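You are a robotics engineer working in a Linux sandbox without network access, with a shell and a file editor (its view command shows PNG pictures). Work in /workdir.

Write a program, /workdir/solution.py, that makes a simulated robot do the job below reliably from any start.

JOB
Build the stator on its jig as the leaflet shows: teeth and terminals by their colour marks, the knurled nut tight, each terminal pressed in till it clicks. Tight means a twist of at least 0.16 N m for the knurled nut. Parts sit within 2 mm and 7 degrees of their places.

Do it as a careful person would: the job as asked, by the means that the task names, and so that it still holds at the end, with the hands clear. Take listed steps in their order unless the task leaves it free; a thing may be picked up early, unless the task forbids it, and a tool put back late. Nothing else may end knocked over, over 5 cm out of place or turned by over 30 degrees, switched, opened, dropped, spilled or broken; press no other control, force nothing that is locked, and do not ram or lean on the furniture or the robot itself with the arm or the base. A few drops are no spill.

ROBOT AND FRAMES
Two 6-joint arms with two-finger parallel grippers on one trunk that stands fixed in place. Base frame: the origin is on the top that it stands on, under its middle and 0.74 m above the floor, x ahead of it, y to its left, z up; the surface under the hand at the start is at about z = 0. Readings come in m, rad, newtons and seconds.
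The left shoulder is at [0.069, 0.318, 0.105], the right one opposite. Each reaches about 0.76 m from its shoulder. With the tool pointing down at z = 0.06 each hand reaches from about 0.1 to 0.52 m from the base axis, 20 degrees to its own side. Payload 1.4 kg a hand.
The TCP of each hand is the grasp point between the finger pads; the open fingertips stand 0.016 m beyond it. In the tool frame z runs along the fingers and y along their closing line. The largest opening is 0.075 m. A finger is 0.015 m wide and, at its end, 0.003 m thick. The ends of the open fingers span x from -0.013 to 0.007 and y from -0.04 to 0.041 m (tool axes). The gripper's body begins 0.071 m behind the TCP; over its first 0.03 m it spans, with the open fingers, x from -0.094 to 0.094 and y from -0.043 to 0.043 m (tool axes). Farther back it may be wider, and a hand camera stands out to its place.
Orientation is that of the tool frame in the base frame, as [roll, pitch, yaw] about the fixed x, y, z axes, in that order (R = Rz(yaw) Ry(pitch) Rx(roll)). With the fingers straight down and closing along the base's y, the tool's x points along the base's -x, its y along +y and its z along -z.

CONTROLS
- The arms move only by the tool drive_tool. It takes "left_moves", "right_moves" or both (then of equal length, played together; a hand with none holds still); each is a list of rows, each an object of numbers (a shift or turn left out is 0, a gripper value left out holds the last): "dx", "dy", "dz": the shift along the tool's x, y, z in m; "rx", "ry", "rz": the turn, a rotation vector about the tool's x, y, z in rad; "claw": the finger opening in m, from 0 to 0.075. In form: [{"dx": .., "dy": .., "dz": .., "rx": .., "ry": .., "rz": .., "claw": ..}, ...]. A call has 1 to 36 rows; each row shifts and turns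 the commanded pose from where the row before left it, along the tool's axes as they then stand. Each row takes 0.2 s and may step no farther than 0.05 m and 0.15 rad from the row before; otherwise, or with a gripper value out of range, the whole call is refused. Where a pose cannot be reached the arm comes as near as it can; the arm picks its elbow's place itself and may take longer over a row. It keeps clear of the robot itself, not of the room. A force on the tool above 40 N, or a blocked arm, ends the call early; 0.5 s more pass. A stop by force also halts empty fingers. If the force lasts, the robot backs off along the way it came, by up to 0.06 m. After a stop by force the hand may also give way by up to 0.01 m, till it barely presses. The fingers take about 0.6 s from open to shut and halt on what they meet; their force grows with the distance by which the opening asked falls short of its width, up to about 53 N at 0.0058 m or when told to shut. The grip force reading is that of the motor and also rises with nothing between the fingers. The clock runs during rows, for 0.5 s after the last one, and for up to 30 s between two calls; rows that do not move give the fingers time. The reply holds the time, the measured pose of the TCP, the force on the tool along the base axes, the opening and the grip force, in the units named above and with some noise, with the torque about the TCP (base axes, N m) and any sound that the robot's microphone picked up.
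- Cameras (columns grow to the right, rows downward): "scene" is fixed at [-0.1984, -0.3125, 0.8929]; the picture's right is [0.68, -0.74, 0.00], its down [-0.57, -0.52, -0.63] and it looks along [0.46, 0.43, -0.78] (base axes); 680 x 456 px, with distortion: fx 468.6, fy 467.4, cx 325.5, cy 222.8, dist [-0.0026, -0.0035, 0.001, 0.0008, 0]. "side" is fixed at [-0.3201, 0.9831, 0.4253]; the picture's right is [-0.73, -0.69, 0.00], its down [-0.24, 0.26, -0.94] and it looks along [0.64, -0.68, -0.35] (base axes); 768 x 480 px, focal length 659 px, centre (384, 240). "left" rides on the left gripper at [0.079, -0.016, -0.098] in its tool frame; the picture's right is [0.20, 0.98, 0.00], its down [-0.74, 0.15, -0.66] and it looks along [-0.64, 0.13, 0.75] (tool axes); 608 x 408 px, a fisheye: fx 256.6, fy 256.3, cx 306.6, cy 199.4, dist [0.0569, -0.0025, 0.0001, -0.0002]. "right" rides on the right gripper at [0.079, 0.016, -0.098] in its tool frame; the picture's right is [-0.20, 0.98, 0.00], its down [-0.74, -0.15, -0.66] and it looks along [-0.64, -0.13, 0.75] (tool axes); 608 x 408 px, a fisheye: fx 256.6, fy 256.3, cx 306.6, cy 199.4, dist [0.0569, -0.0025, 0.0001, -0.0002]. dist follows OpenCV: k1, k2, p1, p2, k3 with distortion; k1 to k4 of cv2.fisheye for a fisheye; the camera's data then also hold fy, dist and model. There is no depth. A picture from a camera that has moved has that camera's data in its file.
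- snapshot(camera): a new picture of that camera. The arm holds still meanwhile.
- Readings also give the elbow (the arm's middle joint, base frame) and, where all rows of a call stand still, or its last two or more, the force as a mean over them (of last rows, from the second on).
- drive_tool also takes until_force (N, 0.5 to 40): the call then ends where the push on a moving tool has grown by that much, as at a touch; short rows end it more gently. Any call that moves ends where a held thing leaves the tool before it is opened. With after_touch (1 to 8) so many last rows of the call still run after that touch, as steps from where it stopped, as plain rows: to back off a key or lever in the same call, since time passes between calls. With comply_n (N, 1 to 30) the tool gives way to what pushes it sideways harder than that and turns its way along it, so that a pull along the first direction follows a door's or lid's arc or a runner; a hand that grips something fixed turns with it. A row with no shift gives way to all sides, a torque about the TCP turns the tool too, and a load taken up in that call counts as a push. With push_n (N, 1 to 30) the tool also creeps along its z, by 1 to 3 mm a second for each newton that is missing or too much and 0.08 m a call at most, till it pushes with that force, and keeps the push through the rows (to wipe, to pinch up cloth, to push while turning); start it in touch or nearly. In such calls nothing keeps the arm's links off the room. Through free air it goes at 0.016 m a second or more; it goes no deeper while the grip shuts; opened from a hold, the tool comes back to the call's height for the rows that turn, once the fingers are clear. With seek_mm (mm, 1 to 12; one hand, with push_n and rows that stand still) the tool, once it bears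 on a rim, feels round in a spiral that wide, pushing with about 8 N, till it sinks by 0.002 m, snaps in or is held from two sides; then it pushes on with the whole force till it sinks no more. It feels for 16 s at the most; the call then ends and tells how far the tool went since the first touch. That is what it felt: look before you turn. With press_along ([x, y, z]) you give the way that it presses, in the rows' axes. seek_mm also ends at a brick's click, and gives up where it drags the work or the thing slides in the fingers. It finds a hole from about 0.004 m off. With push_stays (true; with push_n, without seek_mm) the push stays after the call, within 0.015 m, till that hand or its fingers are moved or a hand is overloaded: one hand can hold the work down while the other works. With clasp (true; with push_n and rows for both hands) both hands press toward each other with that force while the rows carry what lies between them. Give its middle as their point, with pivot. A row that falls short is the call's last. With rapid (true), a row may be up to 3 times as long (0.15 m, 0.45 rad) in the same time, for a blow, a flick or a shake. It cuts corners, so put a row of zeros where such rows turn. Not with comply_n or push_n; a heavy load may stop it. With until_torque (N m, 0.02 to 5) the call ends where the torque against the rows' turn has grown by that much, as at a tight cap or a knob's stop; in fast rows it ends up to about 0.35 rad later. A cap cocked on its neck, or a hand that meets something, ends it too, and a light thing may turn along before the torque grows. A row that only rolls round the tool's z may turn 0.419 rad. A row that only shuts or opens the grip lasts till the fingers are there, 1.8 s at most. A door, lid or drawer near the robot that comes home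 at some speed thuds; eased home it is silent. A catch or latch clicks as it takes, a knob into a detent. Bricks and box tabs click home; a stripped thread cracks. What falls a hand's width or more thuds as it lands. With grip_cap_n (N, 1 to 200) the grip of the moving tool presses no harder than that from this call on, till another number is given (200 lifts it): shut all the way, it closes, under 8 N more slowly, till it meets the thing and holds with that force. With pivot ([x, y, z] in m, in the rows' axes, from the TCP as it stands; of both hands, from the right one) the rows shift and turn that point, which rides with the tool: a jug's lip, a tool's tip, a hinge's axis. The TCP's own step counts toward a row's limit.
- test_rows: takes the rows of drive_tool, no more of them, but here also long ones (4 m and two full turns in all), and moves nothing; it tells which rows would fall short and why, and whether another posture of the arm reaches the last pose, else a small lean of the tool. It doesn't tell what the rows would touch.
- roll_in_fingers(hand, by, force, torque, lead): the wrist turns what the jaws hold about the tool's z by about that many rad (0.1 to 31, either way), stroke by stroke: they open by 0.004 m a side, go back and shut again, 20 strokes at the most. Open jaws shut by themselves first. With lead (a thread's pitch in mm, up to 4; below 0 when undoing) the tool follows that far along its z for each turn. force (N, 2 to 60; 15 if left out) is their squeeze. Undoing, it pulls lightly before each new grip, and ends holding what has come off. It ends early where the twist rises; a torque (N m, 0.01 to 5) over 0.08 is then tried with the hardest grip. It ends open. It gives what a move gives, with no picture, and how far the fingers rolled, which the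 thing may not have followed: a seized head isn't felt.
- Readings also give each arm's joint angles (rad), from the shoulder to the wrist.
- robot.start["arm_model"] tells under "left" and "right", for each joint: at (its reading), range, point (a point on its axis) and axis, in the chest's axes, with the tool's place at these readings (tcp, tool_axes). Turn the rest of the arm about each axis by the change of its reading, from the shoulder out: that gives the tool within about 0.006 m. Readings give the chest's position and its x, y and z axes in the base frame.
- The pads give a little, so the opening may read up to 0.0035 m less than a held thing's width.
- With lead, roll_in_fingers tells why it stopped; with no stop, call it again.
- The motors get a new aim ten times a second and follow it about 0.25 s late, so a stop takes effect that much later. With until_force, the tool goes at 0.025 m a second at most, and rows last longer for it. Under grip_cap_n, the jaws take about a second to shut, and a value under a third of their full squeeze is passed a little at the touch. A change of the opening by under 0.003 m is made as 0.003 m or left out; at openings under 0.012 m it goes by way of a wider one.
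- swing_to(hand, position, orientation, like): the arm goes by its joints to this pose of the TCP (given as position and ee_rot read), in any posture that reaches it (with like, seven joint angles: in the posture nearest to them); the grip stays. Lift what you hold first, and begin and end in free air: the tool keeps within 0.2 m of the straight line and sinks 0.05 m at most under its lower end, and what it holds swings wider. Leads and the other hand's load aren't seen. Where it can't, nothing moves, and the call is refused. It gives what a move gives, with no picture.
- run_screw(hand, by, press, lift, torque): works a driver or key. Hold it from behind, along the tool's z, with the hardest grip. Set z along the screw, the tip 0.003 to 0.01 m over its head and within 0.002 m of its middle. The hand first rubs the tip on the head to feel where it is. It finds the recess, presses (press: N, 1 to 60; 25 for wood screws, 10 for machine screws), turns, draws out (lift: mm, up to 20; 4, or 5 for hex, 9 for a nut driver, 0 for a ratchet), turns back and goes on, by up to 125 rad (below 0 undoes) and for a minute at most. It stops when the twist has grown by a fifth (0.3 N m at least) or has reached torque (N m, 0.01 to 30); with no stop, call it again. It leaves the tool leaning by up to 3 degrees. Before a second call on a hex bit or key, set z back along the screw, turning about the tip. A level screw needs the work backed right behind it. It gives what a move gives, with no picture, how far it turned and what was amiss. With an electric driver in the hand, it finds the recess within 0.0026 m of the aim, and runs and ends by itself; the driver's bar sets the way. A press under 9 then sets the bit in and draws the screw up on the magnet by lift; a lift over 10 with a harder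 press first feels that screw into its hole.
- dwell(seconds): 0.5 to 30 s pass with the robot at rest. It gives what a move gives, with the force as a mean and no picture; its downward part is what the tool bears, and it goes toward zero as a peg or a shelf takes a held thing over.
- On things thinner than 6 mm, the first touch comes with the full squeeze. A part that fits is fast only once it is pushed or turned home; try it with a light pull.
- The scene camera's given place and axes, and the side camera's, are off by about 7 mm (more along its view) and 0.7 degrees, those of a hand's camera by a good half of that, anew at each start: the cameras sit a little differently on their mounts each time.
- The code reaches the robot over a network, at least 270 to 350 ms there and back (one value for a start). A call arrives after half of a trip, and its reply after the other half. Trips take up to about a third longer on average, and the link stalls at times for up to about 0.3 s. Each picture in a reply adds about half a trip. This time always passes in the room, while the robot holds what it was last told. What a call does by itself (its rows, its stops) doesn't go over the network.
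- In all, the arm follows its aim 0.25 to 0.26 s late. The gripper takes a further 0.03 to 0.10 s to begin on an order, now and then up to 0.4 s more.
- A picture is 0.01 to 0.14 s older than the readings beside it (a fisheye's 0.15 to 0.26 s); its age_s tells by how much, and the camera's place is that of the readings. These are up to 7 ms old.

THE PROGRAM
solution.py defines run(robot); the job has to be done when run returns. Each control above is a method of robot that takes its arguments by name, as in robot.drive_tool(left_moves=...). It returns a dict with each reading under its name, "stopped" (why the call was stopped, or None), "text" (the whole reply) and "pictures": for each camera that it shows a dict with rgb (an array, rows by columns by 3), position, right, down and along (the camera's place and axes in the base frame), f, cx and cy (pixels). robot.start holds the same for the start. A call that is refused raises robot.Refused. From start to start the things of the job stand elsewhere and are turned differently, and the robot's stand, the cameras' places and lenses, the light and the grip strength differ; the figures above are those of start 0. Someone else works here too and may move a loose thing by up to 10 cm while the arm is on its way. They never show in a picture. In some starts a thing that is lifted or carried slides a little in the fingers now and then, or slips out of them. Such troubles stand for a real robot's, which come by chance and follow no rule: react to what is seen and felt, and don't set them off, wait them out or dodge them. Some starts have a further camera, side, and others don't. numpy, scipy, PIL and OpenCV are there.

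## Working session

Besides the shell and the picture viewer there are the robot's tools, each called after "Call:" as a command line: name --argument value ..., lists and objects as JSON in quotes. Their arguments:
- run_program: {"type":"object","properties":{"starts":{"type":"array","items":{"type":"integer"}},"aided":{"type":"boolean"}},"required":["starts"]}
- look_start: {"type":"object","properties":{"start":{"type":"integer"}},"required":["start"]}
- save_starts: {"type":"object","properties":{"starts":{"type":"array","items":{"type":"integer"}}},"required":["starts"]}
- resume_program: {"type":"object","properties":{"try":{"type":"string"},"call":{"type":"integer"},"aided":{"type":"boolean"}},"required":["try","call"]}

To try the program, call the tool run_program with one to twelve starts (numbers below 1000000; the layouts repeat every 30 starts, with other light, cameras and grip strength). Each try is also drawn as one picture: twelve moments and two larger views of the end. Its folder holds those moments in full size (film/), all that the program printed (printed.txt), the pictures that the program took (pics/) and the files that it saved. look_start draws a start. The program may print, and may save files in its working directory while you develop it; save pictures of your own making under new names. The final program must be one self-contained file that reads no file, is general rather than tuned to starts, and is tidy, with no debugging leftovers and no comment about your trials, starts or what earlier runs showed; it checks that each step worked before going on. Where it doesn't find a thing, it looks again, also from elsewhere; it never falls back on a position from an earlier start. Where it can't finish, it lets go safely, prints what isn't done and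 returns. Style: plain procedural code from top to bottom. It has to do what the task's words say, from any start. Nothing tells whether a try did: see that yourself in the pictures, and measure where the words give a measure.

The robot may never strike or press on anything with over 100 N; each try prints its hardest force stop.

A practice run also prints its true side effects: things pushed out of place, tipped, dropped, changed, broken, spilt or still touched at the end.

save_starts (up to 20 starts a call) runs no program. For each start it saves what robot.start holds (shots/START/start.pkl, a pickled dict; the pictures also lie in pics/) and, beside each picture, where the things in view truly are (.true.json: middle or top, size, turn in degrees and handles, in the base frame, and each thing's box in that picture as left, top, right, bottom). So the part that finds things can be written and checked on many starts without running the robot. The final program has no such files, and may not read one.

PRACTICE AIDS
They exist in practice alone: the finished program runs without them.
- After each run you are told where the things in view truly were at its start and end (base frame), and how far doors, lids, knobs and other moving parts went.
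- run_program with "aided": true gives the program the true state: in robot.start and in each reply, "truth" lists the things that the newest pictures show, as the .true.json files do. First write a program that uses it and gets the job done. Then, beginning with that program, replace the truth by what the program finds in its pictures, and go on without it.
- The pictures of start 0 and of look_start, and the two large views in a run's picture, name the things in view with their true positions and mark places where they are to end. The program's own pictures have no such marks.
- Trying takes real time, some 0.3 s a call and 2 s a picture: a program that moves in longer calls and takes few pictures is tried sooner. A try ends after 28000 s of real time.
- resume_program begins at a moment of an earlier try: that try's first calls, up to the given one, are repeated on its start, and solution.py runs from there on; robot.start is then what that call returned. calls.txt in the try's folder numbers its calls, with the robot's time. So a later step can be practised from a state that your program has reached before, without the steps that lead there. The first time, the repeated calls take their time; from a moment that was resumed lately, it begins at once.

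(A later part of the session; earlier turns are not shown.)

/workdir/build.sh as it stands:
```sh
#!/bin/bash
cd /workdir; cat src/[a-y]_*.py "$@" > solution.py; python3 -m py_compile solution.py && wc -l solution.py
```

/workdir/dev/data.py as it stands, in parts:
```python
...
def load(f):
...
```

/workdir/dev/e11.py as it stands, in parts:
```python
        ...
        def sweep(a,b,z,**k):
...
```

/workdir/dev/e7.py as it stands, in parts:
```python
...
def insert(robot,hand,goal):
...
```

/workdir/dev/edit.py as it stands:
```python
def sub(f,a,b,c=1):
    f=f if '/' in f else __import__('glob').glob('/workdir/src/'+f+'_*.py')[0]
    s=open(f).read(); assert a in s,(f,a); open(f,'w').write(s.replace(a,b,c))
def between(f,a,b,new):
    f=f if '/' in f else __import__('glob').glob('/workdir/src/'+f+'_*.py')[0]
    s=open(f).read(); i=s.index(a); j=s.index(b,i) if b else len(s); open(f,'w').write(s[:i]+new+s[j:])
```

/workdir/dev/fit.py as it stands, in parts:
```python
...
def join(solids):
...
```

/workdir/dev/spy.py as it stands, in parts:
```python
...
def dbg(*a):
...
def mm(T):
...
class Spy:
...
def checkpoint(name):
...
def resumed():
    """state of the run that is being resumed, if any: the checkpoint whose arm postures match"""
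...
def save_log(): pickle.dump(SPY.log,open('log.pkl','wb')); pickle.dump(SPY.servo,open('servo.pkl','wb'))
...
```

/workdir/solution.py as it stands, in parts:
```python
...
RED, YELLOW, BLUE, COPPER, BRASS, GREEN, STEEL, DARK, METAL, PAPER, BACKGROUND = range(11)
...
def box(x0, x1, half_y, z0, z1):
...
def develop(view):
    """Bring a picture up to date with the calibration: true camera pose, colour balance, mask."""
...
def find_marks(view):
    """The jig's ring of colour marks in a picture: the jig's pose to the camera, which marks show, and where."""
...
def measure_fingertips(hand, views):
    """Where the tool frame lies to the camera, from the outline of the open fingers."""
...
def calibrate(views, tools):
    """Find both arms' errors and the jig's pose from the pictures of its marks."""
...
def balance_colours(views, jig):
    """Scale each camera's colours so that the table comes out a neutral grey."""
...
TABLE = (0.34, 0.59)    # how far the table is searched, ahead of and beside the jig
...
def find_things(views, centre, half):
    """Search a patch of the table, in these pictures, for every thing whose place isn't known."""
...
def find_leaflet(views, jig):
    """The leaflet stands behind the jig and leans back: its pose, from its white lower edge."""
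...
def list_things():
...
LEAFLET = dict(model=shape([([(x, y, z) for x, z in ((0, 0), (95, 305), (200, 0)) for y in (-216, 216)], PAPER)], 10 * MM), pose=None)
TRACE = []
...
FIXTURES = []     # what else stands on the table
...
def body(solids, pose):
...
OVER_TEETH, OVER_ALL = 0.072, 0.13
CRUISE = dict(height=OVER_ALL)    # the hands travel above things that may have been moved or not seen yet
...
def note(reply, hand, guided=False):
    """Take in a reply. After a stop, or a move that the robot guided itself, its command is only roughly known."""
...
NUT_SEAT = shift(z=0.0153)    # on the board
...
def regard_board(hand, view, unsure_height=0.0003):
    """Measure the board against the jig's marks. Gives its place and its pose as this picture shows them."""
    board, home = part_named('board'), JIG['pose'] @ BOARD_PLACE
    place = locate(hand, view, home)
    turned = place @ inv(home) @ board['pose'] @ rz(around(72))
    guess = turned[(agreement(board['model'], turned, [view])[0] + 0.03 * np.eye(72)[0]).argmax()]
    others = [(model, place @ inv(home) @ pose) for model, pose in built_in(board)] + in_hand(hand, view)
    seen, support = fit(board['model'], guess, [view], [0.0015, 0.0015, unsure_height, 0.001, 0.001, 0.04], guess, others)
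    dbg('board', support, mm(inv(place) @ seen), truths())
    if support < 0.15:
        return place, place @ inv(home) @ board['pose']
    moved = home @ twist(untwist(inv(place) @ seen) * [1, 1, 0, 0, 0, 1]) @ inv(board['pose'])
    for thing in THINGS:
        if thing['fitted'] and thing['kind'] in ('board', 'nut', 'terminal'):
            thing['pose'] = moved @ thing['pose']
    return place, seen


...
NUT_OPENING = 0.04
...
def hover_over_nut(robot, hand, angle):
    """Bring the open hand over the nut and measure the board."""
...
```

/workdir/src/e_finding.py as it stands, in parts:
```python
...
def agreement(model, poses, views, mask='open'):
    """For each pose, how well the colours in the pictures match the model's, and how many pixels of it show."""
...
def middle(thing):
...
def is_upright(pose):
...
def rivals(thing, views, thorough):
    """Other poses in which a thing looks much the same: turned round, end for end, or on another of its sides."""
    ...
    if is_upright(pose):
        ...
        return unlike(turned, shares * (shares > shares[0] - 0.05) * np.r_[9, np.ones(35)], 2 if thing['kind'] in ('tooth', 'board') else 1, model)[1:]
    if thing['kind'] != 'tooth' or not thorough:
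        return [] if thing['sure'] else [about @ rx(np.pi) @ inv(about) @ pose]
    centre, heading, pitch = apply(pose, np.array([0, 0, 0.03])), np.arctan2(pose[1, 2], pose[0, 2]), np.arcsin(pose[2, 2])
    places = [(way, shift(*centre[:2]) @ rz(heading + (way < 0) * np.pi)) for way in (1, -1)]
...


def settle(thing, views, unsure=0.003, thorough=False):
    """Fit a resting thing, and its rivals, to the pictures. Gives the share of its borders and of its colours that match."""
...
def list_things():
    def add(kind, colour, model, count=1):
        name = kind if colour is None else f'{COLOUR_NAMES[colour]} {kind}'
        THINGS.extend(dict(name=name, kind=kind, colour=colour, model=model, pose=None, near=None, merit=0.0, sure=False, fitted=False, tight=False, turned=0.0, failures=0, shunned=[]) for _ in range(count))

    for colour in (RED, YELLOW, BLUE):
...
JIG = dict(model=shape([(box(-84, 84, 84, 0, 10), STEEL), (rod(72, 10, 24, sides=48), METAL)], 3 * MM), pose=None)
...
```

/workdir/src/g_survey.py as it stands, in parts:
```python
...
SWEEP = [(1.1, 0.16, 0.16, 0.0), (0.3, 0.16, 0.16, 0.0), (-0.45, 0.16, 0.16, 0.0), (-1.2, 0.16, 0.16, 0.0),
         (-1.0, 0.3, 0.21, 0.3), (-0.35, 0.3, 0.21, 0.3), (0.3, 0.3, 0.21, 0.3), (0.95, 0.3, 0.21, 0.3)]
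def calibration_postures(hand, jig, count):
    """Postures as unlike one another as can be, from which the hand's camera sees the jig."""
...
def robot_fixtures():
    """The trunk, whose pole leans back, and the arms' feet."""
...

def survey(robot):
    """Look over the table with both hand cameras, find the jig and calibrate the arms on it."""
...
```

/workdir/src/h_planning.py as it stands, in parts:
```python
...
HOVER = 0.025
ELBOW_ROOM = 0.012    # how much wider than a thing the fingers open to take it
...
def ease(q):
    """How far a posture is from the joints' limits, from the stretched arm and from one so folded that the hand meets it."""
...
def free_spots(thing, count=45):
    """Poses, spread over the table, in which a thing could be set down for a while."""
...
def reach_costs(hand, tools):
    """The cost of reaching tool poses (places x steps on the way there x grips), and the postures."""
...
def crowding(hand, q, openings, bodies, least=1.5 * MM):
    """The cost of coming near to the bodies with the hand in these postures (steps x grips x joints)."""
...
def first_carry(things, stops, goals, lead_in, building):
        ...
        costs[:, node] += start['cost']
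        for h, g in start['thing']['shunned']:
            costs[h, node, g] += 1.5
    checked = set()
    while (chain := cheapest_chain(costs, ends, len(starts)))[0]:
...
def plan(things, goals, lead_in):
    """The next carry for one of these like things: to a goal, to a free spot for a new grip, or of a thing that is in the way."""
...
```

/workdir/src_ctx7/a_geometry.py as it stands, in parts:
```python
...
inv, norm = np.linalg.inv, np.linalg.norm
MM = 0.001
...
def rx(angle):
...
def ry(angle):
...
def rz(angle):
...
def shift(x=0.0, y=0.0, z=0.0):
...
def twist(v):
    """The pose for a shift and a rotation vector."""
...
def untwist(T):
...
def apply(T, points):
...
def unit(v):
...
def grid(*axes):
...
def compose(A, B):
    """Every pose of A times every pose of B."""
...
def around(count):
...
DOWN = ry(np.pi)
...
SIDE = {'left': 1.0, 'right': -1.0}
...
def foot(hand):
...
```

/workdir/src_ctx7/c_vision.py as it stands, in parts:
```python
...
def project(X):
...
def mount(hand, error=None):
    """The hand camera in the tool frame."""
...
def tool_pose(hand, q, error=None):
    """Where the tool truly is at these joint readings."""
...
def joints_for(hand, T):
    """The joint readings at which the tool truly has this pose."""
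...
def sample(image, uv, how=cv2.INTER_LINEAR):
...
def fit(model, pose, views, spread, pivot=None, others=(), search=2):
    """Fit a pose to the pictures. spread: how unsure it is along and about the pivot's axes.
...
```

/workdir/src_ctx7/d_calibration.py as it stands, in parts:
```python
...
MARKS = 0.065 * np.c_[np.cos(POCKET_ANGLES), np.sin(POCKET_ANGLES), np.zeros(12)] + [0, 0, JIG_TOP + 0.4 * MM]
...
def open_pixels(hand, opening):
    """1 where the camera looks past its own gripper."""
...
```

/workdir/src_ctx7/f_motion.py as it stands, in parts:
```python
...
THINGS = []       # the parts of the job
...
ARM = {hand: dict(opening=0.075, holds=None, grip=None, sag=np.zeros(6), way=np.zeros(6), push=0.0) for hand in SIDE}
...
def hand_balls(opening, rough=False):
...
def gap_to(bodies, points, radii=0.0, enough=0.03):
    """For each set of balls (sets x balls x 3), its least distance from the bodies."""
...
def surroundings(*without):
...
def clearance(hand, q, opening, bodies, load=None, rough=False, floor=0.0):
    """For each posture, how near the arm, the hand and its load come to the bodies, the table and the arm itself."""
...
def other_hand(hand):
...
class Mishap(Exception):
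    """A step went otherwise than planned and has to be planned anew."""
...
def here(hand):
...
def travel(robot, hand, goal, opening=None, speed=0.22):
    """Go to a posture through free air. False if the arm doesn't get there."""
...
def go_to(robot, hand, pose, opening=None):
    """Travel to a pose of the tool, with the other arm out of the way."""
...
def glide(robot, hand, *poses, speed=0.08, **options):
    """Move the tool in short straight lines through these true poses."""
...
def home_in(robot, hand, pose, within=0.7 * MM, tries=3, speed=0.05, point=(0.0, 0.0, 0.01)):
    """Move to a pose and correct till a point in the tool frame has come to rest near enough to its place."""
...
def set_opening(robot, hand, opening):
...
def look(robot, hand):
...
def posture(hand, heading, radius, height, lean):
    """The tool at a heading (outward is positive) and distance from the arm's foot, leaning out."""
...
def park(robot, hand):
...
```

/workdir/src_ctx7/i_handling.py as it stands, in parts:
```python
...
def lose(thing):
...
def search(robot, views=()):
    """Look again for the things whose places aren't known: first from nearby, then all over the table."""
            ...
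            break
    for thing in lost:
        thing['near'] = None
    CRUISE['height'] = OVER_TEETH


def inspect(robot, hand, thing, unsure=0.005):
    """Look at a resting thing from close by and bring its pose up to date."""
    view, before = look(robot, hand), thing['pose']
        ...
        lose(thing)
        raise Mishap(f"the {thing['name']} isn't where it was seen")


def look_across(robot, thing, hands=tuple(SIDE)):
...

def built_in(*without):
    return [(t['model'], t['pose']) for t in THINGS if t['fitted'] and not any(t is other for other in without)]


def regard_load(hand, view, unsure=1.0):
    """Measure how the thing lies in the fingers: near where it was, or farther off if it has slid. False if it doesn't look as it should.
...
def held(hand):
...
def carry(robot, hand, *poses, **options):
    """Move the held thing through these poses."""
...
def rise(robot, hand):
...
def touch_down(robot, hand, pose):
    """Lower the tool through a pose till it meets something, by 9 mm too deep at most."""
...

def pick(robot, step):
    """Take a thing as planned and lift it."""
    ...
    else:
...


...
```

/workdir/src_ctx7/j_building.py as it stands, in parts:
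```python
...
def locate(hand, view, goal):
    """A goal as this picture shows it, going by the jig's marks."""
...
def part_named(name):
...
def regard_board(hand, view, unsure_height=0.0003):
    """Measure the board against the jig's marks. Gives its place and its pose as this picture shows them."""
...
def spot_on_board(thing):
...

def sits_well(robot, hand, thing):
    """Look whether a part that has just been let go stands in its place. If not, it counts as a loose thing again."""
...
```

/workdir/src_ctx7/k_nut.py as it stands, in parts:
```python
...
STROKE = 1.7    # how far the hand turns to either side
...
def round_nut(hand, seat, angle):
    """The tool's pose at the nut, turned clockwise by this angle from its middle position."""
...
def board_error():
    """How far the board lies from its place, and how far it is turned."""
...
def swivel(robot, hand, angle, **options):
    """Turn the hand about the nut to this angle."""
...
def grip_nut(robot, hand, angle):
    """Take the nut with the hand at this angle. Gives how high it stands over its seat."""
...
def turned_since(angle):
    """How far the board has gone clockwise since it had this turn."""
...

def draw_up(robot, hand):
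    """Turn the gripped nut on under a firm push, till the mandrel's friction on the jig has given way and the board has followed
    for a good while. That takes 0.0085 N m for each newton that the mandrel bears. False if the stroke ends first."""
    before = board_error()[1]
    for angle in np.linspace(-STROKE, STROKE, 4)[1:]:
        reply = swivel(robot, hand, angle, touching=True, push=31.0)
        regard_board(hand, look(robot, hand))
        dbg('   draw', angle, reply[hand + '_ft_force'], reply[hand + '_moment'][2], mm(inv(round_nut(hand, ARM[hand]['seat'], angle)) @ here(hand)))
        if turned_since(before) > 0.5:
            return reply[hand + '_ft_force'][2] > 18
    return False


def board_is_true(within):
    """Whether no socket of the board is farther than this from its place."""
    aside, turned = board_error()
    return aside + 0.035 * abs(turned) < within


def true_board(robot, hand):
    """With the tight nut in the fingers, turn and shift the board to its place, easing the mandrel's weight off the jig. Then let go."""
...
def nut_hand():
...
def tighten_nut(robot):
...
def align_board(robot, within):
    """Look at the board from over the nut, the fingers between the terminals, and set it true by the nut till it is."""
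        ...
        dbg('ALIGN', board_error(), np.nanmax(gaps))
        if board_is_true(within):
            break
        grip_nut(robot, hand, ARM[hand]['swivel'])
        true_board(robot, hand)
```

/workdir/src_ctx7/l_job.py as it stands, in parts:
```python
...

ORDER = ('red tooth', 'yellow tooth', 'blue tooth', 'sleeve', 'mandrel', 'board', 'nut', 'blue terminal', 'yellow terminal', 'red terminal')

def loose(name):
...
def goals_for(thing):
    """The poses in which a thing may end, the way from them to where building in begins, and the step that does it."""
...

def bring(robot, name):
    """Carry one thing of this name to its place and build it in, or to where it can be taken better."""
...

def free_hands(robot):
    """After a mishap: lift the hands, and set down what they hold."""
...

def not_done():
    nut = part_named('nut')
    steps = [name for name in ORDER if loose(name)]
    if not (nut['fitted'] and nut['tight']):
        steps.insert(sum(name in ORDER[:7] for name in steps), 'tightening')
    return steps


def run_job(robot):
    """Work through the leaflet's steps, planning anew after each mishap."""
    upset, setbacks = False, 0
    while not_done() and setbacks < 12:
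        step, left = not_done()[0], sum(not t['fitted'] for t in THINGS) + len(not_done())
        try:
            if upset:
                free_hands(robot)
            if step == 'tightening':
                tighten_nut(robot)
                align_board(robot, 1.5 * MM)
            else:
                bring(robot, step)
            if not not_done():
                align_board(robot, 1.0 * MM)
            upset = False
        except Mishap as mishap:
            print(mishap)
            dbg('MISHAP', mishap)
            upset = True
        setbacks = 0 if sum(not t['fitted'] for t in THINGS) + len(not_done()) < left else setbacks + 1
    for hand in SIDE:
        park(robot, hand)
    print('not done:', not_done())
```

```bash
cd /workdir; for s in 3 4 7; do echo == $s; sed -n '/checkpoint run down/,/ALIGN/p' runs/032_start$s/debug.txt | cut -c1-200 | grep -v "travel\|locate"; done; grep -h SITS runs/032_start3/debug.txt | cut -c1-150
```

```text
== 3
[594] == checkpoint run down t 1168.2
[596] board 0.563 (0.2 0.7 0.0 | -0.0 0.0 -28.6) mandrel[0.29, 0.026, 0.065]-175/0 board[0.29, 0.026, 0.084]-118/0 nut[0.29, 0.026, 0.102]38/0
[596]    draw -0.567 [-2.2, -0.1, 24.5] 0.18 (1.6 -0.1 10.3 | -0.7 0.7 -1.7)
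[598] board 0.464 (-1.2 0.4 -0.1 | -0.0 0.0 -81.5) mandrel[0.289, 0.025, 0.065]131/0 board[0.288, 0.025, 0.084]-171/0 nut[0.289, 0.025, 0.102]-22/0
[598]    draw 0.567 [0.2, -0.3, 23.1] 0.21 (-0.4 -2.9 12.7 | 0.8 0.9 -1.7)
[601] board 0.618 (-1.3 0.3 0.4 | 0.0 0.0 -2.3) mandrel[0.289, 0.025, 0.066]-150/1 board[0.289, 0.025, 0.084]-92/1 nut[0.289, 0.025, 0.102]57/1
[603] board 0.474 (0.0 0.4 1.1 | -0.0 0.0 -0.0) mandrel[0.29, 0.026, 0.068]-147/1 board[0.29, 0.025, 0.087]-90/1 nut[0.29, 0.025, 0.104]60/1
[607] == checkpoint tight t 1192.6
[609] board 0.499 (-0.6 1.1 0.3 | 0.0 0.0 0.5) mandrel[0.29, 0.026, 0.065]-147/0 board[0.289, 0.026, 0.084]-89/0 nut[0.29, 0.026, 0.102]60/0
[609] ALIGN (np.float64(0.001260347942398201), np.float64(0.009014788655839549)) 0.004
== 4
[579] == checkpoint run down t 1120.4
[581] board 0.418 (0.4 0.7 -0.1 | -0.0 0.0 -17.0) mandrel[0.289, -0.175, 0.065]-1/0 board[0.29, -0.175, 0.084]-107/0 nut[0.289, -0.175, 0.102]102/0
[581]    draw -0.567 [-0.4, -0.2, 22.4] 0.29 (1.6 1.0 11.3 | -1.2 1.7 -1.6)
[583] board 0.52 (-0.6 -0.6 0.1 | -0.0 0.0 -65.7) mandrel[0.289, -0.176, 0.065]-51/0 board[0.289, -0.176, 0.084]-156/0 nut[0.289, -0.176, 0.102]44/0
[583]    draw 0.567 [2.5, -0.9, 22.8] 0.24 (2.4 -2.0 12.4 | 1.2 1.4 -2.0)
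[586] board 0.33 (0.5 -0.0 0.8 | -0.0 -0.0 -5.1) mandrel[0.289, -0.175, 0.069]13/1 board[0.29, -0.176, 0.087]-93/1 nut[0.289, -0.176, 0.105]108/1
[588] board 0.216 (1.1 0.7 0.3 | -0.0 -0.0 -2.9) mandrel[0.289, -0.175, 0.071]18/1 board[0.29, -0.175, 0.09]-88/1 nut[0.289, -0.176, 0.108]113/1
[590] board 0.19 (0.9 0.6 0.2 | -0.0 -0.0 -0.6) mandrel[0.289, -0.176, 0.072]21/1 board[0.289, -0.176, 0.09]-85/1 nut[0.289, -0.176, 0.108]116/1
[592] board 0.204 (0.5 0.8 0.1 | -0.0 -0.0 -0.6) mandrel[0.289, -0.176, 0.072]21/1 board[0.289, -0.176, 0.091]-84/1 nut[0.289, -0.176, 0.108]116/1
[594] board 0.171 (0.5 0.7 0.2 | -0.0 0.0 0.9) mandrel[0.289, -0.176, 0.072]22/1 board[0.289, -0.176, 0.091]-83/1 nut[0.288, -0.176, 0.109]117/1
[596] board 0.167 (0.0 0.8 0.1 | -0.0 0.0 -1.0) mandrel[0.288, -0.176, 0.073]21/1 board[0.289, -0.176, 0.091]-84/1 nut[0.288, -0.177, 0.109]116/1
[601] == checkpoint tight t 1156.3
[603] board 0.495 (0.5 1.3 0.5 | -0.0 0.0 7.2) mandrel[0.29, -0.174, 0.065]22/0 board[0.291, -0.174, 0.084]-83/0 nut[0.29, -0.174, 0.102]117/0
[603] ALIGN (np.float64(0.0014020058494279288), np.float64(0.12573473149347353)) 0.004
== 7
[593] == checkpoint run down t 1165.4
[595] board 0.515 (2.3 -0.7 -0.4 | -0.0 0.0 -26.9) mandrel[0.291, -0.175, 0.065]37/0 board[0.291, -0.176, 0.084]-117/0 nut[0.291, -0.175, 0.102]134/0
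[595]    draw -0.567 [-2.5, -2.1, 22.9] 0.28 (1.5 2.1 7.5 | -1.5 1.1 -1.5)
[597] board 0.588 (1.5 0.3 -0.2 | -0.0 0.0 -82.5) mandrel[0.291, -0.175, 0.065]-20/0 board[0.291, -0.175, 0.084]-173/0 nut[0.291, -0.175, 0.102]71/0
[597]    draw 0.567 [-0.5, 1.2, 22.4] 0.22 (4.9 -0.3 7.3 | 0.6 1.7 -1.6)
[600] board 0.518 (0.2 -2.3 0.3 | 0.0 0.0 -3.0) mandrel[0.29, -0.177, 0.066]60/1 board[0.29, -0.177, 0.084]-93/1 nut[0.29, -0.177, 0.102]152/1
[602] board 0.541 (0.6 -0.0 0.2 | -0.0 0.0 -0.1) mandrel[0.29, -0.174, 0.065]63/0 board[0.29, -0.175, 0.084]-90/0 nut[0.29, -0.174, 0.102]155/0
[606] == checkpoint tight t 1190.7
[608] board 0.629 (0.2 -0.3 0.4 | -0.0 0.0 0.5) mandrel[0.29, -0.175, 0.065]64/0 board[0.291, -0.175, 0.084]-89/0 nut[0.29, -0.175, 0.102]155/0
[608] ALIGN (np.float64(0.0003828214097378283), np.float64(0.009201393766830556)) 0.004
[85] SITS red tooth 0.438 0.958 (-0.1 -0.7 -0.7 | -0.1 -0.0 -0.4) 
[106] SITS red tooth 0.47 0.961 (0.2 0.4 -1.0 | -0.1 -0.1 0.6) 
[127] SITS red tooth 0.43 0.695 (-0.3 -0.2 -0.6 | -0.2 -0.0 -0.3) 
[165] SITS red tooth 0.474 0.729 (0.6 -0.1 -0.8 | -0.5 -0.7 0.2) 
[187] SITS yellow tooth 0.597 0.94 (0.3 -0.2 -0.6 | -0.1 -0.1 -0.3) 
[208] SITS yellow tooth 0.573 0.932 (-0.3 0.7 -1.0 | 0.3 -0.0 0.8) 
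[232] SITS yellow tooth 0.533 0.529 (0.2 -0.3 0.6 | -0.1 -0.4 -0.5) 
[268] SITS yellow tooth 0.417 0.624 (0.0 0.1 -1.1 | -0.6 0.1 1.1) 
[289] SITS blue tooth 0.59 0.579 (-0.0 0.1 -0.1 | -0.3 -0.2 -0.6) 
[309] SITS blue tooth 0.619 0.472 (0.4 0.2 -0.1 | 0.2 -0.7 -0.7) 
[329] SITS blue tooth 0.563 0.462 (-1.3 0.1 0.1 | 0.7 1.0 0.1) 
[385] SITS blue tooth 0.552 0.529 (0.0 -0.3 0.8 | 0.1 -0.4 -0.1) 
[410] SITS sleeve 0.505 0.669 (-1.3 0.9 2.4 | 0.7 0.2 2.5) sleeve[0.289, 0.026, 0.039]93/0
[436] SITS mandrel 0.575 0.492 (-0.2 -0.2 2.0 | -0.9 -1.8 0.1) mandrel[0.29, 0.026, 0.065]-146/0
[467] SITS board 0.485 0.794 (-0.4 0.1 0.4 | -0.2 0.7 -0.1) board[0.29, 0.026, 0.084]-90/0
[493] SITS nut 0.369 0.829 (0.2 0.6 0.4 | -0.0 0.3 -0.0) nut[0.29, 0.026, 0.109]61/0
[689] SITS blue terminal 0.529 0.762 (0.0 -0.3 1.1 | 0.6 0.1 0.0) 
[724] SITS yellow terminal 0.295 0.913 (0.4 0.4 0.6 | -0.1 0.3 -0.0) 
[783] SITS red terminal 0.0 0.0 (0.0 0.0 -0.0 | 0.0 0.0 -0.0) red[0.255, 0.026, 0.096]-50/0
```

```bash
cd /workdir; cp -r src src_ctx8; cat > /tmp/ed1.py <<'EOF'
exec(open('/workdir/dev/edit.py').read())
# ---- finding
sub('e',"""    if thing['kind'] != 'tooth' or not thorough:
        return [] if thing['sure'] else [about @ rx(np.pi) @ inv(about) @ pose]
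""","""    if thing['sure'] or thing['kind'] != 'tooth' or not thorough:
        return [] if thing['sure'] else [about @ rx(np.pi) @ inv(about) @ pose]
""")
sub('e',"""        THINGS.extend(dict(name=name, kind=kind, colour=colour, model=model, pose=None, near=None, merit=0.0, sure=False, fitted=False, tight=False, turned=0.0, failures=0, shunned=[]) for _ in range(count))
""","""        THINGS.extend(dict(name=name, kind=kind, colour=colour, model=model, pose=None, near=None, merit=0.0, shunned=[],
                           sure=False, fitted=False, tight=False, turned=0.0) for _ in range(count))
""")
# ---- planning
sub('h',"""        for h, g in start['thing']['shunned']:
            costs[h, node, g] += 1.5
""","""        for h, g in start['thing']['shunned']:
            costs[h, node] += 1.2 * np.exp(-(norm(grips['tool'] - grips['tool'][g], axis=(1, 2)) / 0.35) ** 2)
""")
# ---- handling
sub('i',"""    for thing in lost:
        thing['near'] = None
""","""    for thing in lost:
        if thing['pose'] is not None and thing['near'] is not None and norm(middle(thing) - thing['near']) > 0.02:
            thing['shunned'] = []
        thing['near'] = None
""")
between('i','def inspect(','def built_in(','''def inspect(robot, hand, thing, unsure=0.005, earlier=()):
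    """Look at a resting thing from close by and bring its pose up to date."""
    before = thing['pose']
    support, share = settle(thing, [*earlier, look(robot, hand)], unsure, True)
    dbg('inspect', thing['name'], support, share, mm(inv(before) @ thing['pose']), truth_near(thing))
    if support < 0.2 or share < 0.5:
        lose(thing)
        raise Mishap(f"the {thing['name']} isn't where it was seen")


def viewpoint(thing, hands, earlier=()):
    """A hand and its posture for seeing a long thing side-on, and otherwise than the earlier pictures do; None if there is none."""
    place, options = middle(thing), []
    tools = shift(*place) @ compose(compose(rz(around(12)), ry(np.radians(np.arange(-70, 35, 14)))), DOWN @ shift(z=np.array([-0.045, -0.075])))
    for hand in hands:
        q, sight = joints_for(hand, tools), unit((tools @ mount(hand))[:, :3, 3] - place)
        costs = np.abs(sight @ thing['pose'][:3, 2]) + 8 * norm(tools[:, :3, 3] - place, axis=1) + 2 * norm(place - foot(hand)[:3, 3])
        costs += 0.1 * norm(q - ARM[hand]['aim'], axis=1) + 0.15 * np.random.random(len(q))
        costs -= 30 * gap_to(surroundings(thing), place + sight[:, None] * np.linspace(0.03, 0.11, 9)[:, None], enough=0.015)
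        for view in earlier:
            costs += 1.5 * np.exp(-(norm(sight - unit(view['camera'][:3, 3] - place), axis=1) / 0.6) ** 2)
        q, costs = q[ease(q) > 0.1], costs[ease(q) > 0.1]
        if len(q):
            clear = clearance(hand, q, 0.045, surroundings()) > 0.012
            options += zip(costs[clear], [hand] * len(q), q[clear].tolist())
    return min(options)[1:] if options else None


def study(robot, thing):
    """Make sure from two sides how a long thing lies."""
    hands, views = tuple(SIDE), []
    while len(views) < 2 and (found := viewpoint(thing, hands, views)):
        hand, goal = found
        park(robot, other_hand(hand))
        travel(robot, hand, np.array(goal), 0.045)
        hands, views = [hand], views + [inspect(robot, hand, thing, earlier=views)]
    thing['sure'] = len(views) == 2


''')
sub('i',"""    before = thing['pose']
    support, share = settle(thing, [*earlier, look(robot, hand)], unsure, True)
""","""    before = thing['pose']  # dev
    view = look(robot, hand)
    support, share = settle(thing, [*earlier, view], unsure, True)
""")
sub('i','''        raise Mishap(f"the {thing['name']} isn't where it was seen")
''','''        raise Mishap(f"the {thing['name']} isn't where it was seen")
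    return view
''')
sub('i','bring its pose up to date."""','bring its pose up to date. Gives the picture."""')
between('i','def pick(',None,'''def confirm(robot, hand, thing, unsure, within):
    """Look whether a thing lies as it was thought to."""
    before = thing['pose']
    inspect(robot, hand, thing, unsure)
    moves = apply(thing['pose'], thing['model']['hull']) - apply(before, thing['model']['hull'])
    if norm(moves, axis=1).max() > 0.012 or norm(moves.mean(0)) > within:
        thing['sure'] = False
        raise Mishap(f"the {thing['name']} lies otherwise than it seemed")


def pick(robot, step):
    """Take a thing as planned and lift it. The grip is shunned till it has worked."""
    hand, thing, arm = step['hand'], step['thing'], ARM[step['hand']]
    tool, askew = step['tool'] @ step['skew'], not np.allclose(step['skew'], np.eye(4))
    thing.update(pose=step['pose'], shunned=thing['shunned'] + [step['grip']])
    go_to(robot, hand, shift(z=HOVER) @ thing['pose'] @ tool, step['opening'])
    confirm(robot, hand, thing, 0.005, 0.012)
    grasp = thing['pose'] @ tool
    home_in(robot, hand, shift(z=0.6 * HOVER) @ grasp, 2 * MM)
    if apply(grasp, hand_balls(step['opening'])[:, :3])[:, 2].min() < apply(thing['pose'], thing['model']['hull'])[:, 2].min() + 0.004:
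        touch_down(robot, hand, grasp)
        glide(robot, hand, shift(z=0.0 if askew else 0.5 * MM) @ here(hand), speed=0.03, touching=True)
    else:
        home_in(robot, hand, grasp, 1.0 * MM)
    confirm(robot, hand, thing, 0.002, 0.005)
    off = untwist(inv(here(hand)) @ thing['pose'] @ tool)
    dbg('grip off', mm(twist(off)))
    set_opening(robot, hand, 0.0)
    dbg('shut', arm['width'], step['width'], arm['reply'][hand + '_grip_force'])
    if abs(arm['width'] + 1 * MM - step['width']) > 3.5 * MM:
        set_opening(robot, hand, step['opening'])
        thing['sure'] = False
        raise Mishap(f"the fingers missed the {thing['name']}")
    arm.update(holds=thing, grip=twist(off * [1, 0, 1, 0, 1, 0]) @ inv(step['tool']))
    glide(robot, hand, shift(z=HOVER) @ grasp, speed=0.06)
    regard_load(hand, look(robot, hand), 2.0 if askew else 1.0)
    thing['shunned'] = []


def let_go(robot, hand, lift=0.0):
    """Take the load off the arm and open the fingers, at first so little that they steady the thing; then rise from it."""
    arm, pose = ARM[hand], held(hand)
    glide(robot, hand, shift(z=lift) @ here(hand), speed=0.03, touching=True)
    arm['holds']['pose'], arm['holds'] = pose, None
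    for opening in arm['width'] + np.array([0.0045, 0.01]):
        set_opening(robot, hand, opening)
    rise(robot, hand)


def put_down(robot, hand, target):
    """Lower the held thing till the table bears it, and let go. A standing tooth tips over easily, but least from a lean toward its back."""
    arm, thing = ARM[hand], ARM[hand]['holds']
    standing = thing['kind'] == 'tooth' and is_upright(target)
    go_to(robot, hand, shift(z=HOVER) @ target @ inv(arm['grip']))
    regard_load(hand, look(robot, hand))
    touch_down(robot, hand, target @ ry(0.04 * standing) @ inv(arm['grip']))
    let_go(robot, hand, 0.8 * MM * standing)
    thing['pose'] = shift(*(thing['pose'] - target)[:3, 3]) @ target
    inspect(robot, hand, thing)


def set_aside(robot, hand):
    """Put the held thing down on the handiest free spot, else back where it was taken."""
    arm, thing = ARM[hand], ARM[hand]['holds']
    spots = free_spots(thing)
    costs, postures = reach_costs(hand, (shift(z=np.array([HOVER, 0])) @ spots[:, None] @ inv(arm['grip']))[:, :, None])
    usable = np.isfinite(costs[:, 0])
    spots, costs, postures = spots[usable], costs[usable, 0], postures[usable, :, 0].swapaxes(0, 1)
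    costs += crowding(hand, postures, np.full(len(spots), arm['width'] + ELBOW_ROOM), surroundings())
    costs += norm(spots[:, :3, 3] - [0.3, 0.2 * SIDE[hand], 0], axis=1)
    put_down(robot, hand, spots[costs.argmin()] if np.isfinite(costs).any() else thing['pose'])


''')
EOF
python3 /tmp/ed1.py; grep -n "free_spots" -A3 src/h_planning.py | head -20; cat runs/032_start3/printed.txt; ls runs/032_start3
```

```text
67:def free_spots(thing, count=45):
68-    """Poses, spread over the table, in which a thing could be set down for a while."""
69-    cells = grid(np.arange(0.13, 0.47, 0.015), JIG['pose'][1, 3] + np.arange(-0.5, 0.5, 0.015), [0.005])
70-    cells = cells[np.min([norm(cells - base['pose'][:3, 3], axis=1) for base in robot_fixtures()], axis=0) > 0.19]
--
169:        step = first_carry(things, free_spots(min(things, key=lambda t: middle(t)[2])), goals, lead_in, True)
170-    if step and step['blocker']:
171:        spots = free_spots(step['blocker'])
172-        spots = spots[norm(spots[:, :3, 3] - middle(step['thing']), axis=1) > 0.13]
173-        return first_carry([step['blocker']], spots[:0], spots, shift(z=HOVER), False)
174-    return step
jig at [0.284 0.026], calibrated to 0.82 px
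not done: []
calls.txt
ck_106.pkl
ck_127.pkl
ck_165.pkl
ck_187.pkl
ck_208.pkl
ck_232.pkl
ck_268.pkl
ck_289.pkl
ck_309.pkl
ck_329.pkl
ck_385.pkl
ck_410.pkl
ck_436.pkl
ck_467.pkl
ck_493.pkl
ck_594.pkl
ck_607.pkl
ck_67.pkl
ck_689.pkl
ck_724.pkl
ck_783.pkl
ck_85.pkl
debug.txt
film
film.png
log.pkl
pics
printed.txt
servo.pkl
solution.py
```

```bash
cd /workdir; cat > /tmp/ed2.py <<'EOF'
exec(open('/workdir/dev/edit.py').read())
between('j','def sits_well(',None,'''def looks_seated(hand, view, thing):
    """Whether a picture shows a built-in part in its place, or shows too little of that place to tell."""
    if thing['kind'] in ('board', 'nut', 'terminal'):
        seen = regard_board(hand, view)[1] @ inv(part_named('board')['pose']) @ thing['pose']
    else:
        seen = locate(hand, view, thing['pose'])
    others = [(model, seen @ inv(thing['pose']) @ pose) for model, pose in built_in(thing)]
    pose, support = fit(thing['model'], seen, [view], [0.001, 0.001, 0.002, 0.02, 0.02, 0.02], seen, others)
    (share,), (shown,) = agreement(thing['model'], pose[None], [view])
    off = untwist(inv(seen) @ pose)
    dbg('SITS', thing['name'], support, share, shown, mm(inv(seen) @ pose), truth_near(thing))
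    return shown < 60 or (support > 0.15 and share > 0.25 and norm(off[:3]) < 0.0045 and norm(off[3:5]) < 0.08)


def sits_well(robot, hand, thing):
    """Look whether a part that has just been let go stands in its place; in doubt, again from higher up."""
    if looks_seated(hand, look(robot, hand), thing):
        return True
    rise(robot, hand)
    return looks_seated(hand, look(robot, hand), thing)


''')
between('k','def draw_up(','def board_is_true(','''def draw_up(robot, hand):
    """Turn the gripped nut on under a firm push, till the mandrel's friction on the jig has given way and the board has followed
    for a good while. That takes 0.0085 N m for each newton that the mandrel bears. False if the stroke ends first."""
    arm, before = ARM[hand], board_error()[1]
    for angle in np.linspace(-STROKE, STROKE, 4)[1:]:
        reply = swivel(robot, hand, angle, touching=True, push=31.0)
        regard_board(hand, look(robot, hand))
        dbg('   draw', angle, reply[hand + '_ft_force'], reply[hand + '_moment'][2], mm(inv(round_nut(hand, arm['seat'], angle)) @ here(hand)))
        tight = turned_since(before) % (2 * np.pi) > 0.8 and turned_since(before) % (2 * np.pi) < 4.0 and reply[hand + '_ft_force'][2] > 18
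        if tight:
            break
    slid = min(0.0, (here(hand) - round_nut(hand, arm['seat'], angle))[2, 3] + 0.005)    # the pads slide down the nut under the push
    arm['seat'] = shift(z=slid) @ arm['seat']
    arm['aim'] = joints_for(hand, round_nut(hand, arm['seat'], angle))
    return tight


''')
sub('k',"tight = turned_since(before) % (2 * np.pi) > 0.8 and turned_since(before) % (2 * np.pi) < 4.0 and reply","tight = 0.8 < turned_since(before) % (2 * np.pi) < 4.0 and reply")
between('l','def bring(','def free_hands(','''def next_step(robot, name):
    """Find out what is needed about the loose things of this name, and plan the next carry."""
    if any(t['pose'] is None and t['near'] is not None for t in THINGS) or all(t['pose'] is None for t in loose(name)):
        search(robot)
    things = [t for t in loose(name) if t['pose'] is not None]
    if not things:
        raise Mishap(f'no {name} is to be seen')
    if not any(is_upright(t['pose']) for t in things):
        for thing in things:
            if not thing['sure']:
                study(robot, thing)
    step = plan(things, *goals_for(things[0])[:2])
    if step is None:
        dbg('NO PLAN', name, [middle(t).round(3) for t in things])
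        for thing in things:
            lose(thing)
        raise Mishap(f'there is no way to take a {name}')
    return step


def bring(robot, name):
    """Build in one thing of this name; or carry it to where it can be taken better, or another out of its way."""
    step = next_step(robot, name)
    hand, thing, goal = step['hand'], step['thing'], step['target']
    dbg('PLAN', hand, thing['name'], middle(thing).round(3), 'up' if is_upright(thing['pose']) else 'lying', int(step['grip'][1]), round(step['cost'], 1), mm(step['skew']) if step['skew'][1, 1] < 0.999 else '', 'FINAL' if step['final'] else goal[:3, 3].round(3))
    pick(robot, step)
    if not step['final']:
        put_down(robot, hand, goal)
        return
    _, lead_in, build_in = goals_for(thing)
    go_to(robot, hand, goal @ lead_in @ inv(ARM[hand]['grip']))
    if not build_in(robot, hand, goal):
        raise Mishap(f"the {name} doesn't go in")
    let_go(robot, hand)
    if thing['kind'] in ('nut', 'terminal'):
        goal = part_named('board')['pose'] @ spot_on_board(thing)
    thing.update(pose=goal, fitted=True, turned=0.0)
    if not sits_well(robot, hand, thing):
        lose(thing)
        raise Mishap(f"the {name} doesn't sit in its place")
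    checkpoint('fitted ' + name)


''')
between('l','def not_done(',None,'''def not_done():
    """The steps that are still open, in their order."""
    nut = part_named('nut')
    steps = [name for name in ORDER for _ in loose(name)]
    if not (nut['fitted'] and nut['tight']):
        steps.insert(sum(name in ORDER[:7] for name in steps), 'tightening')
    return steps + ['setting the board true'] * (not STATOR['true'])


def build(robot):
    """Work through the leaflet's steps, planning anew after each mishap."""
    upset, setbacks = False, 0
    while (steps := not_done()) and setbacks < 14:
        try:
            if upset:
                free_hands(robot)
            if steps[0] in ORDER:
                bring(robot, steps[0])
            elif steps[0] == 'tightening':
                tighten_nut(robot)
                align_board(robot, 1.5 * MM)
            else:
                STATOR['true'] = align_board(robot, 1.0 * MM)
            upset = False
        except TROUBLES as trouble:
            print(trouble)
            dbg('MISHAP', trouble if isinstance(trouble, Mishap) else __import__('traceback').format_exc())
            upset = True
        setbacks = 0 if len(not_done()) < len(steps) else setbacks + 1


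def stand_back(robot):
    """Leave nothing in the hands, and take them clear of the work; one camera keeps the stator in sight."""
    for _ in range(2):
        try:
            free_hands(robot)
            break
        except TROUBLES as trouble:
            print(trouble)
    for hand, arm in ARM.items():
        if arm['holds']:
            let_go(robot, hand)
        park(robot, hand)
    hand, top = nut_hand(), JIG['pose'] @ shift(z=0.1)
    q = posture(hand, *grid(np.arange(-1.2, 1.21, 0.1), [0.16, 0.2, 0.24], [0.19, 0.22], [0.0, 0.15, 0.3]).T)
    q = q[ease(q) > 0.05]
    to_camera = inv(tool_pose(hand, q) @ mount(hand)) @ top
    fair = sample(open_pixels(hand, 0.075), project(apply(to_camera, MARKS * [0.7, 0.7, 0]))).min(1) > 0.99
    fair &= norm(tool_pose(hand, q)[:, :3, 3] - top[:3, 3], axis=1) > 0.17
    if fair.any():
        travel(robot, hand, q[fair][norm(to_camera[fair, :3, 3], axis=1).argmin()], 0.075)


def run(robot):
    robot = Spy(robot)  # dev
    if not resumed():  # dev
        pass  # dev
    if not survey(robot):
        print('The jig is not to be seen; nothing has been built.')
        return
    build(robot)
    stand_back(robot)
    print(f"Not done: {', '.join(not_done())}." if not_done() else 'The stator is built.')
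''')
sub('l',"ORDER = (","""STATOR = dict(true=False)
TROUBLES = (Mishap, ValueError, IndexError)
ORDER = (""")
sub('k',"""        if board_is_true(within):
            break
        grip_nut(robot, hand, ARM[hand]['swivel'])
        true_board(robot, hand)
""","""        if board_is_true(within):
            break
        grip_nut(robot, hand, ARM[hand]['swivel'])
        true_board(robot, hand)
    return board_is_true(1.7 * MM)
""")
EOF
python3 /tmp/ed2.py; tail -30 src/k_nut.py; python3 - <<'EOF'
import json,glob
f=sorted(glob.glob('/workdir/shots/3/pics/*true.json'))[0]
d=json.load(open(f)); print(type(d)); T=d['things'] if isinstance(d,dict) else d
for t in T[:6]: print(t)
print([t['name'] for t in T])
EOF
```

```text
    return 'left' if JIG['pose'][1, 3] > 0 else 'right'


def tighten_nut(robot):
    hand, nut = nut_hand(), part_named('nut')
    hover_over_nut(robot, hand, -STROKE)
    run_down(robot, hand)
    checkpoint('run down')
    nut['tight'] = draw_up(robot, hand)
    if not nut['tight']:
        raise Mishap('the nut is not tight yet')
    true_board(robot, hand)
    checkpoint('tight')


def align_board(robot, within):
    """Look at the board from over the nut, the fingers between the terminals, and set it true by the nut till it is."""
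    hand, nut = nut_hand(), part_named('nut')
    for _ in range(4):
        angles = np.linspace(-1.0, 1.0, 21) - board_error()[1] / 2
        postures = joints_for(hand, round_nut(hand, part_named('board')['pose'] @ NUT_SEAT, angles))
        terminals = [t for t in THINGS if t['fitted'] and t['kind'] == 'terminal']
        gaps = clearance(hand, postures, NUT_OPENING, terminals).clip(max=0.004) - 0.001 * np.abs(angles - angles[10])
        hover_over_nut(robot, hand, angles[np.nanargmax(gaps)])
        dbg('ALIGN', board_error(), np.nanmax(gaps))
        if board_is_true(within):
            break
        grip_nut(robot, hand, ARM[hand]['swivel'])
        true_board(robot, hand)
    return board_is_true(1.7 * MM)
<class 'dict'>
{'name': 'red wound tooth', 'centre': [0.11, 0.005, 0.031], 'size': [0.022, 0.026, 0.061], 'yaw': 157.0, 'tilt': 0, 'foot_top_z': [0.0, 0.061]}
{'name': 'red wound tooth', 'centre': [0.392, 0.09, 0.031], 'size': [0.022, 0.026, 0.061], 'yaw': -69.0, 'tilt': 0, 'foot_top_z': [0.0, 0.061], 'box': [41, 73, 103, 126]}
{'name': 'yellow wound tooth', 'centre': [0.059, -0.099, 0.031], 'size': [0.022, 0.026, 0.061], 'yaw': -19.0, 'tilt': 0, 'foot_top_z': [0.0, 0.061]}
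{'name': 'yellow wound tooth', 'centre': [0.4, 0.157, 0.031], 'size': [0.022, 0.026, 0.061], 'yaw': -6.0, 'tilt': 0, 'foot_top_z': [0.0, 0.061], 'box': [103, 84, 161, 133]}
{'name': 'blue wound tooth', 'centre': [0.472, 0.019, 0.031], 'size': [0.022, 0.026, 0.061], 'yaw': -76.0, 'tilt': 0, 'foot_top_z': [0.0, 0.061], 'box': [24, 144, 69, 187]}
{'name': 'blue wound tooth', 'centre': [0.382, 0.294, 0.031], 'size': [0.022, 0.026, 0.061], 'yaw': 92.0, 'tilt': 0, 'foot_top_z': [0.0, 0.061], 'box': [280, 84, 314, 130]}
['red wound tooth', 'red wound tooth', 'yellow wound tooth', 'yellow wound tooth', 'blue wound tooth', 'blue wound tooth', 'red wound tooth', 'yellow wound tooth', 'yellow wound tooth', 'blue wound tooth', 'blue wound tooth', 'stator sleeve', 'centring mandrel', 'connection board', 'knurled nut', 'red terminal']
```

```bash
cd /workdir; cat > /tmp/ed3.py <<'EOF'
exec(open('/workdir/dev/edit.py').read())
sub('l',"STATOR = dict(true=False)\n","")
sub('l',"(not STATOR['true'])","(not part_named('board')['trued'])")
sub('l',"STATOR['true'] = align_board","part_named('board')['trued'] = align_board")
sub('e',"tight=False, turned=0.0)","tight=False, trued=False, turned=0.0)")
sub('l',"""    robot = Spy(robot)  # dev
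    if not resumed():  # dev
        pass  # dev
""","")
between('k','def align_board(',None,'''def align_board(robot, within):
    """Look at the board from over the nut, the fingers between the terminals, and set it true by the nut till it is."""
    hand = nut_hand()
    for attempt in range(5):
        if attempt:
            grip_nut(robot, hand, ARM[hand]['swivel'])
            true_board(robot, hand)
        angles = np.linspace(-1.0, 1.0, 21) - board_error()[1] / 2
        postures = joints_for(hand, round_nut(hand, part_named('board')['pose'] @ NUT_SEAT, angles))
        terminals = [t for t in THINGS if t['fitted'] and t['kind'] == 'terminal']
        gaps = clearance(hand, postures, NUT_OPENING, terminals).clip(max=0.004) - 0.001 * np.abs(angles - angles[10])
        hover_over_nut(robot, hand, angles[np.nanargmax(gaps)])
        dbg('ALIGN', board_error(), np.nanmax(gaps))
        if board_is_true(within + 0.15 * MM * attempt):
            return True
    return False


''')
sub('k',"""    if support < 0.15:
        lose(nut)""","""    if support < 0.15 and nut['turned'] < 2 * np.pi:
        lose(nut)""")
between('g','def survey(',None,'''def sweep(robot, astray):
    """Pictures of the whole table from both hands, with the jig's marks in them."""
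    views = []
    for hand in SIDE:
        park(robot, other_hand(hand))
        for heading, *place in SWEEP:
            travel(robot, hand, posture(hand, heading + astray, *place))
            views.append(look(robot, hand))
            views[-1]['marks'] = find_marks(views[-1])
    return views


def survey(robot):
    """Find the jig, calibrate the arms on it, and find the things. False if the jig doesn't show."""
    FIXTURES[:] = robot_fixtures() + [body([(box(465, 700, 900, 0, 450), DARK)], np.eye(4))]
    for hand in SIDE:
        note(robot.start, hand, guided=True)
    for hand in SIDE:
        glide(robot, hand, tool_pose(hand, posture(hand, -ARM[hand]['aim'][0], 0.24, 0.19, 0.2)), speed=0.15, opening=0.075)
    views = []
    for astray in (0.0, 0.2, -0.2):
        views += sweep(robot, astray)
        if any(view['marks'] for view in views):
            break
    else:
        return False
    tools = {hand: measure_fingertips(hand, [v for v in views if v['hand'] == hand])[0] for hand in SIDE}
    jig, _ = calibrate(views, tools)
    for hand in SIDE:
        park(robot, other_hand(hand))
        for goal in calibration_postures(hand, jig, 7):
            travel(robot, hand, goal)
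            views.append(look(robot, hand))
            views[-1]['marks'] = find_marks(views[-1])
    jig, misfit = calibrate(views, tools)
    dbg('jig', jig[:2, 3], misfit)
    balance_colours([develop(view) for view in views], jig)
    views = [develop(view) for view in views]
    JIG['pose'], LEAFLET['pose'] = jig, find_leaflet(views, jig)
    FIXTURES[:] = robot_fixtures() + [JIG, FIXTURES[-1] if LEAFLET['pose'] is None else LEAFLET]
    list_things()
    find_things(views, jig[:2, 3], TABLE)
    if any(t['pose'] is None for t in THINGS):
        search(robot, views)
    CRUISE['height'] = OVER_TEETH
    return True


''')
EOF
python3 /tmp/ed3.py; grep -n "park" src_ctx8/g_survey.py; cat >> dev/spy.py <<'EOF'
def truth_near(thing):
    T=SPY.truth or []
    T=T['things'] if isinstance(T,dict) else T
    T=[t for t in T if all(w in t['name'] for w in thing['name'].split())]
    if not T or thing['pose'] is None: return ''
    t=min(T,key=lambda t:norm(np.array(t['centre'])-middle(thing)))
    return f"T{t['centre']}{t['yaw']:.0f}/{t['tilt']}".replace(' ','')
EOF
cat > dev/main.py <<'EOF'
def run(robot):
    robot=Spy(robot)
    try:
        if not resumed():
            survey(robot); checkpoint('survey')
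            dbg('missing',[t['name'] for t in THINGS if t['pose'] is None])
        build(robot)
        stand_back(robot)
        print('not done',not_done())
    except Exception:
        import traceback; dbg(traceback.format_exc())
    finally:
        dbg('END t',SPY.last.get('t')); save_log()
EOF
cat > final.sh <<'EOF'
#!/bin/bash
cd /workdir; cat src/[a-y]_*.py | grep -vE '^\s*(dbg\(|checkpoint\(|SPY\.|TRACE|if .*: dbg\()|# dev$' > solution.py; python3 -m py_compile solution.py && wc -l solution.py; grep -nE 'dbg|SPY|TRACE|checkpoint|truth' solution.py; python3 -m pyflakes solution.py 2>/dev/null
EOF
chmod +x final.sh; ./final.sh; ./build.sh dev/spy.py dev/main.py
```

```text
41:    park(robot, 'right')
57:        park(robot, hand)
2070 solution.py
2175 solution.py
```

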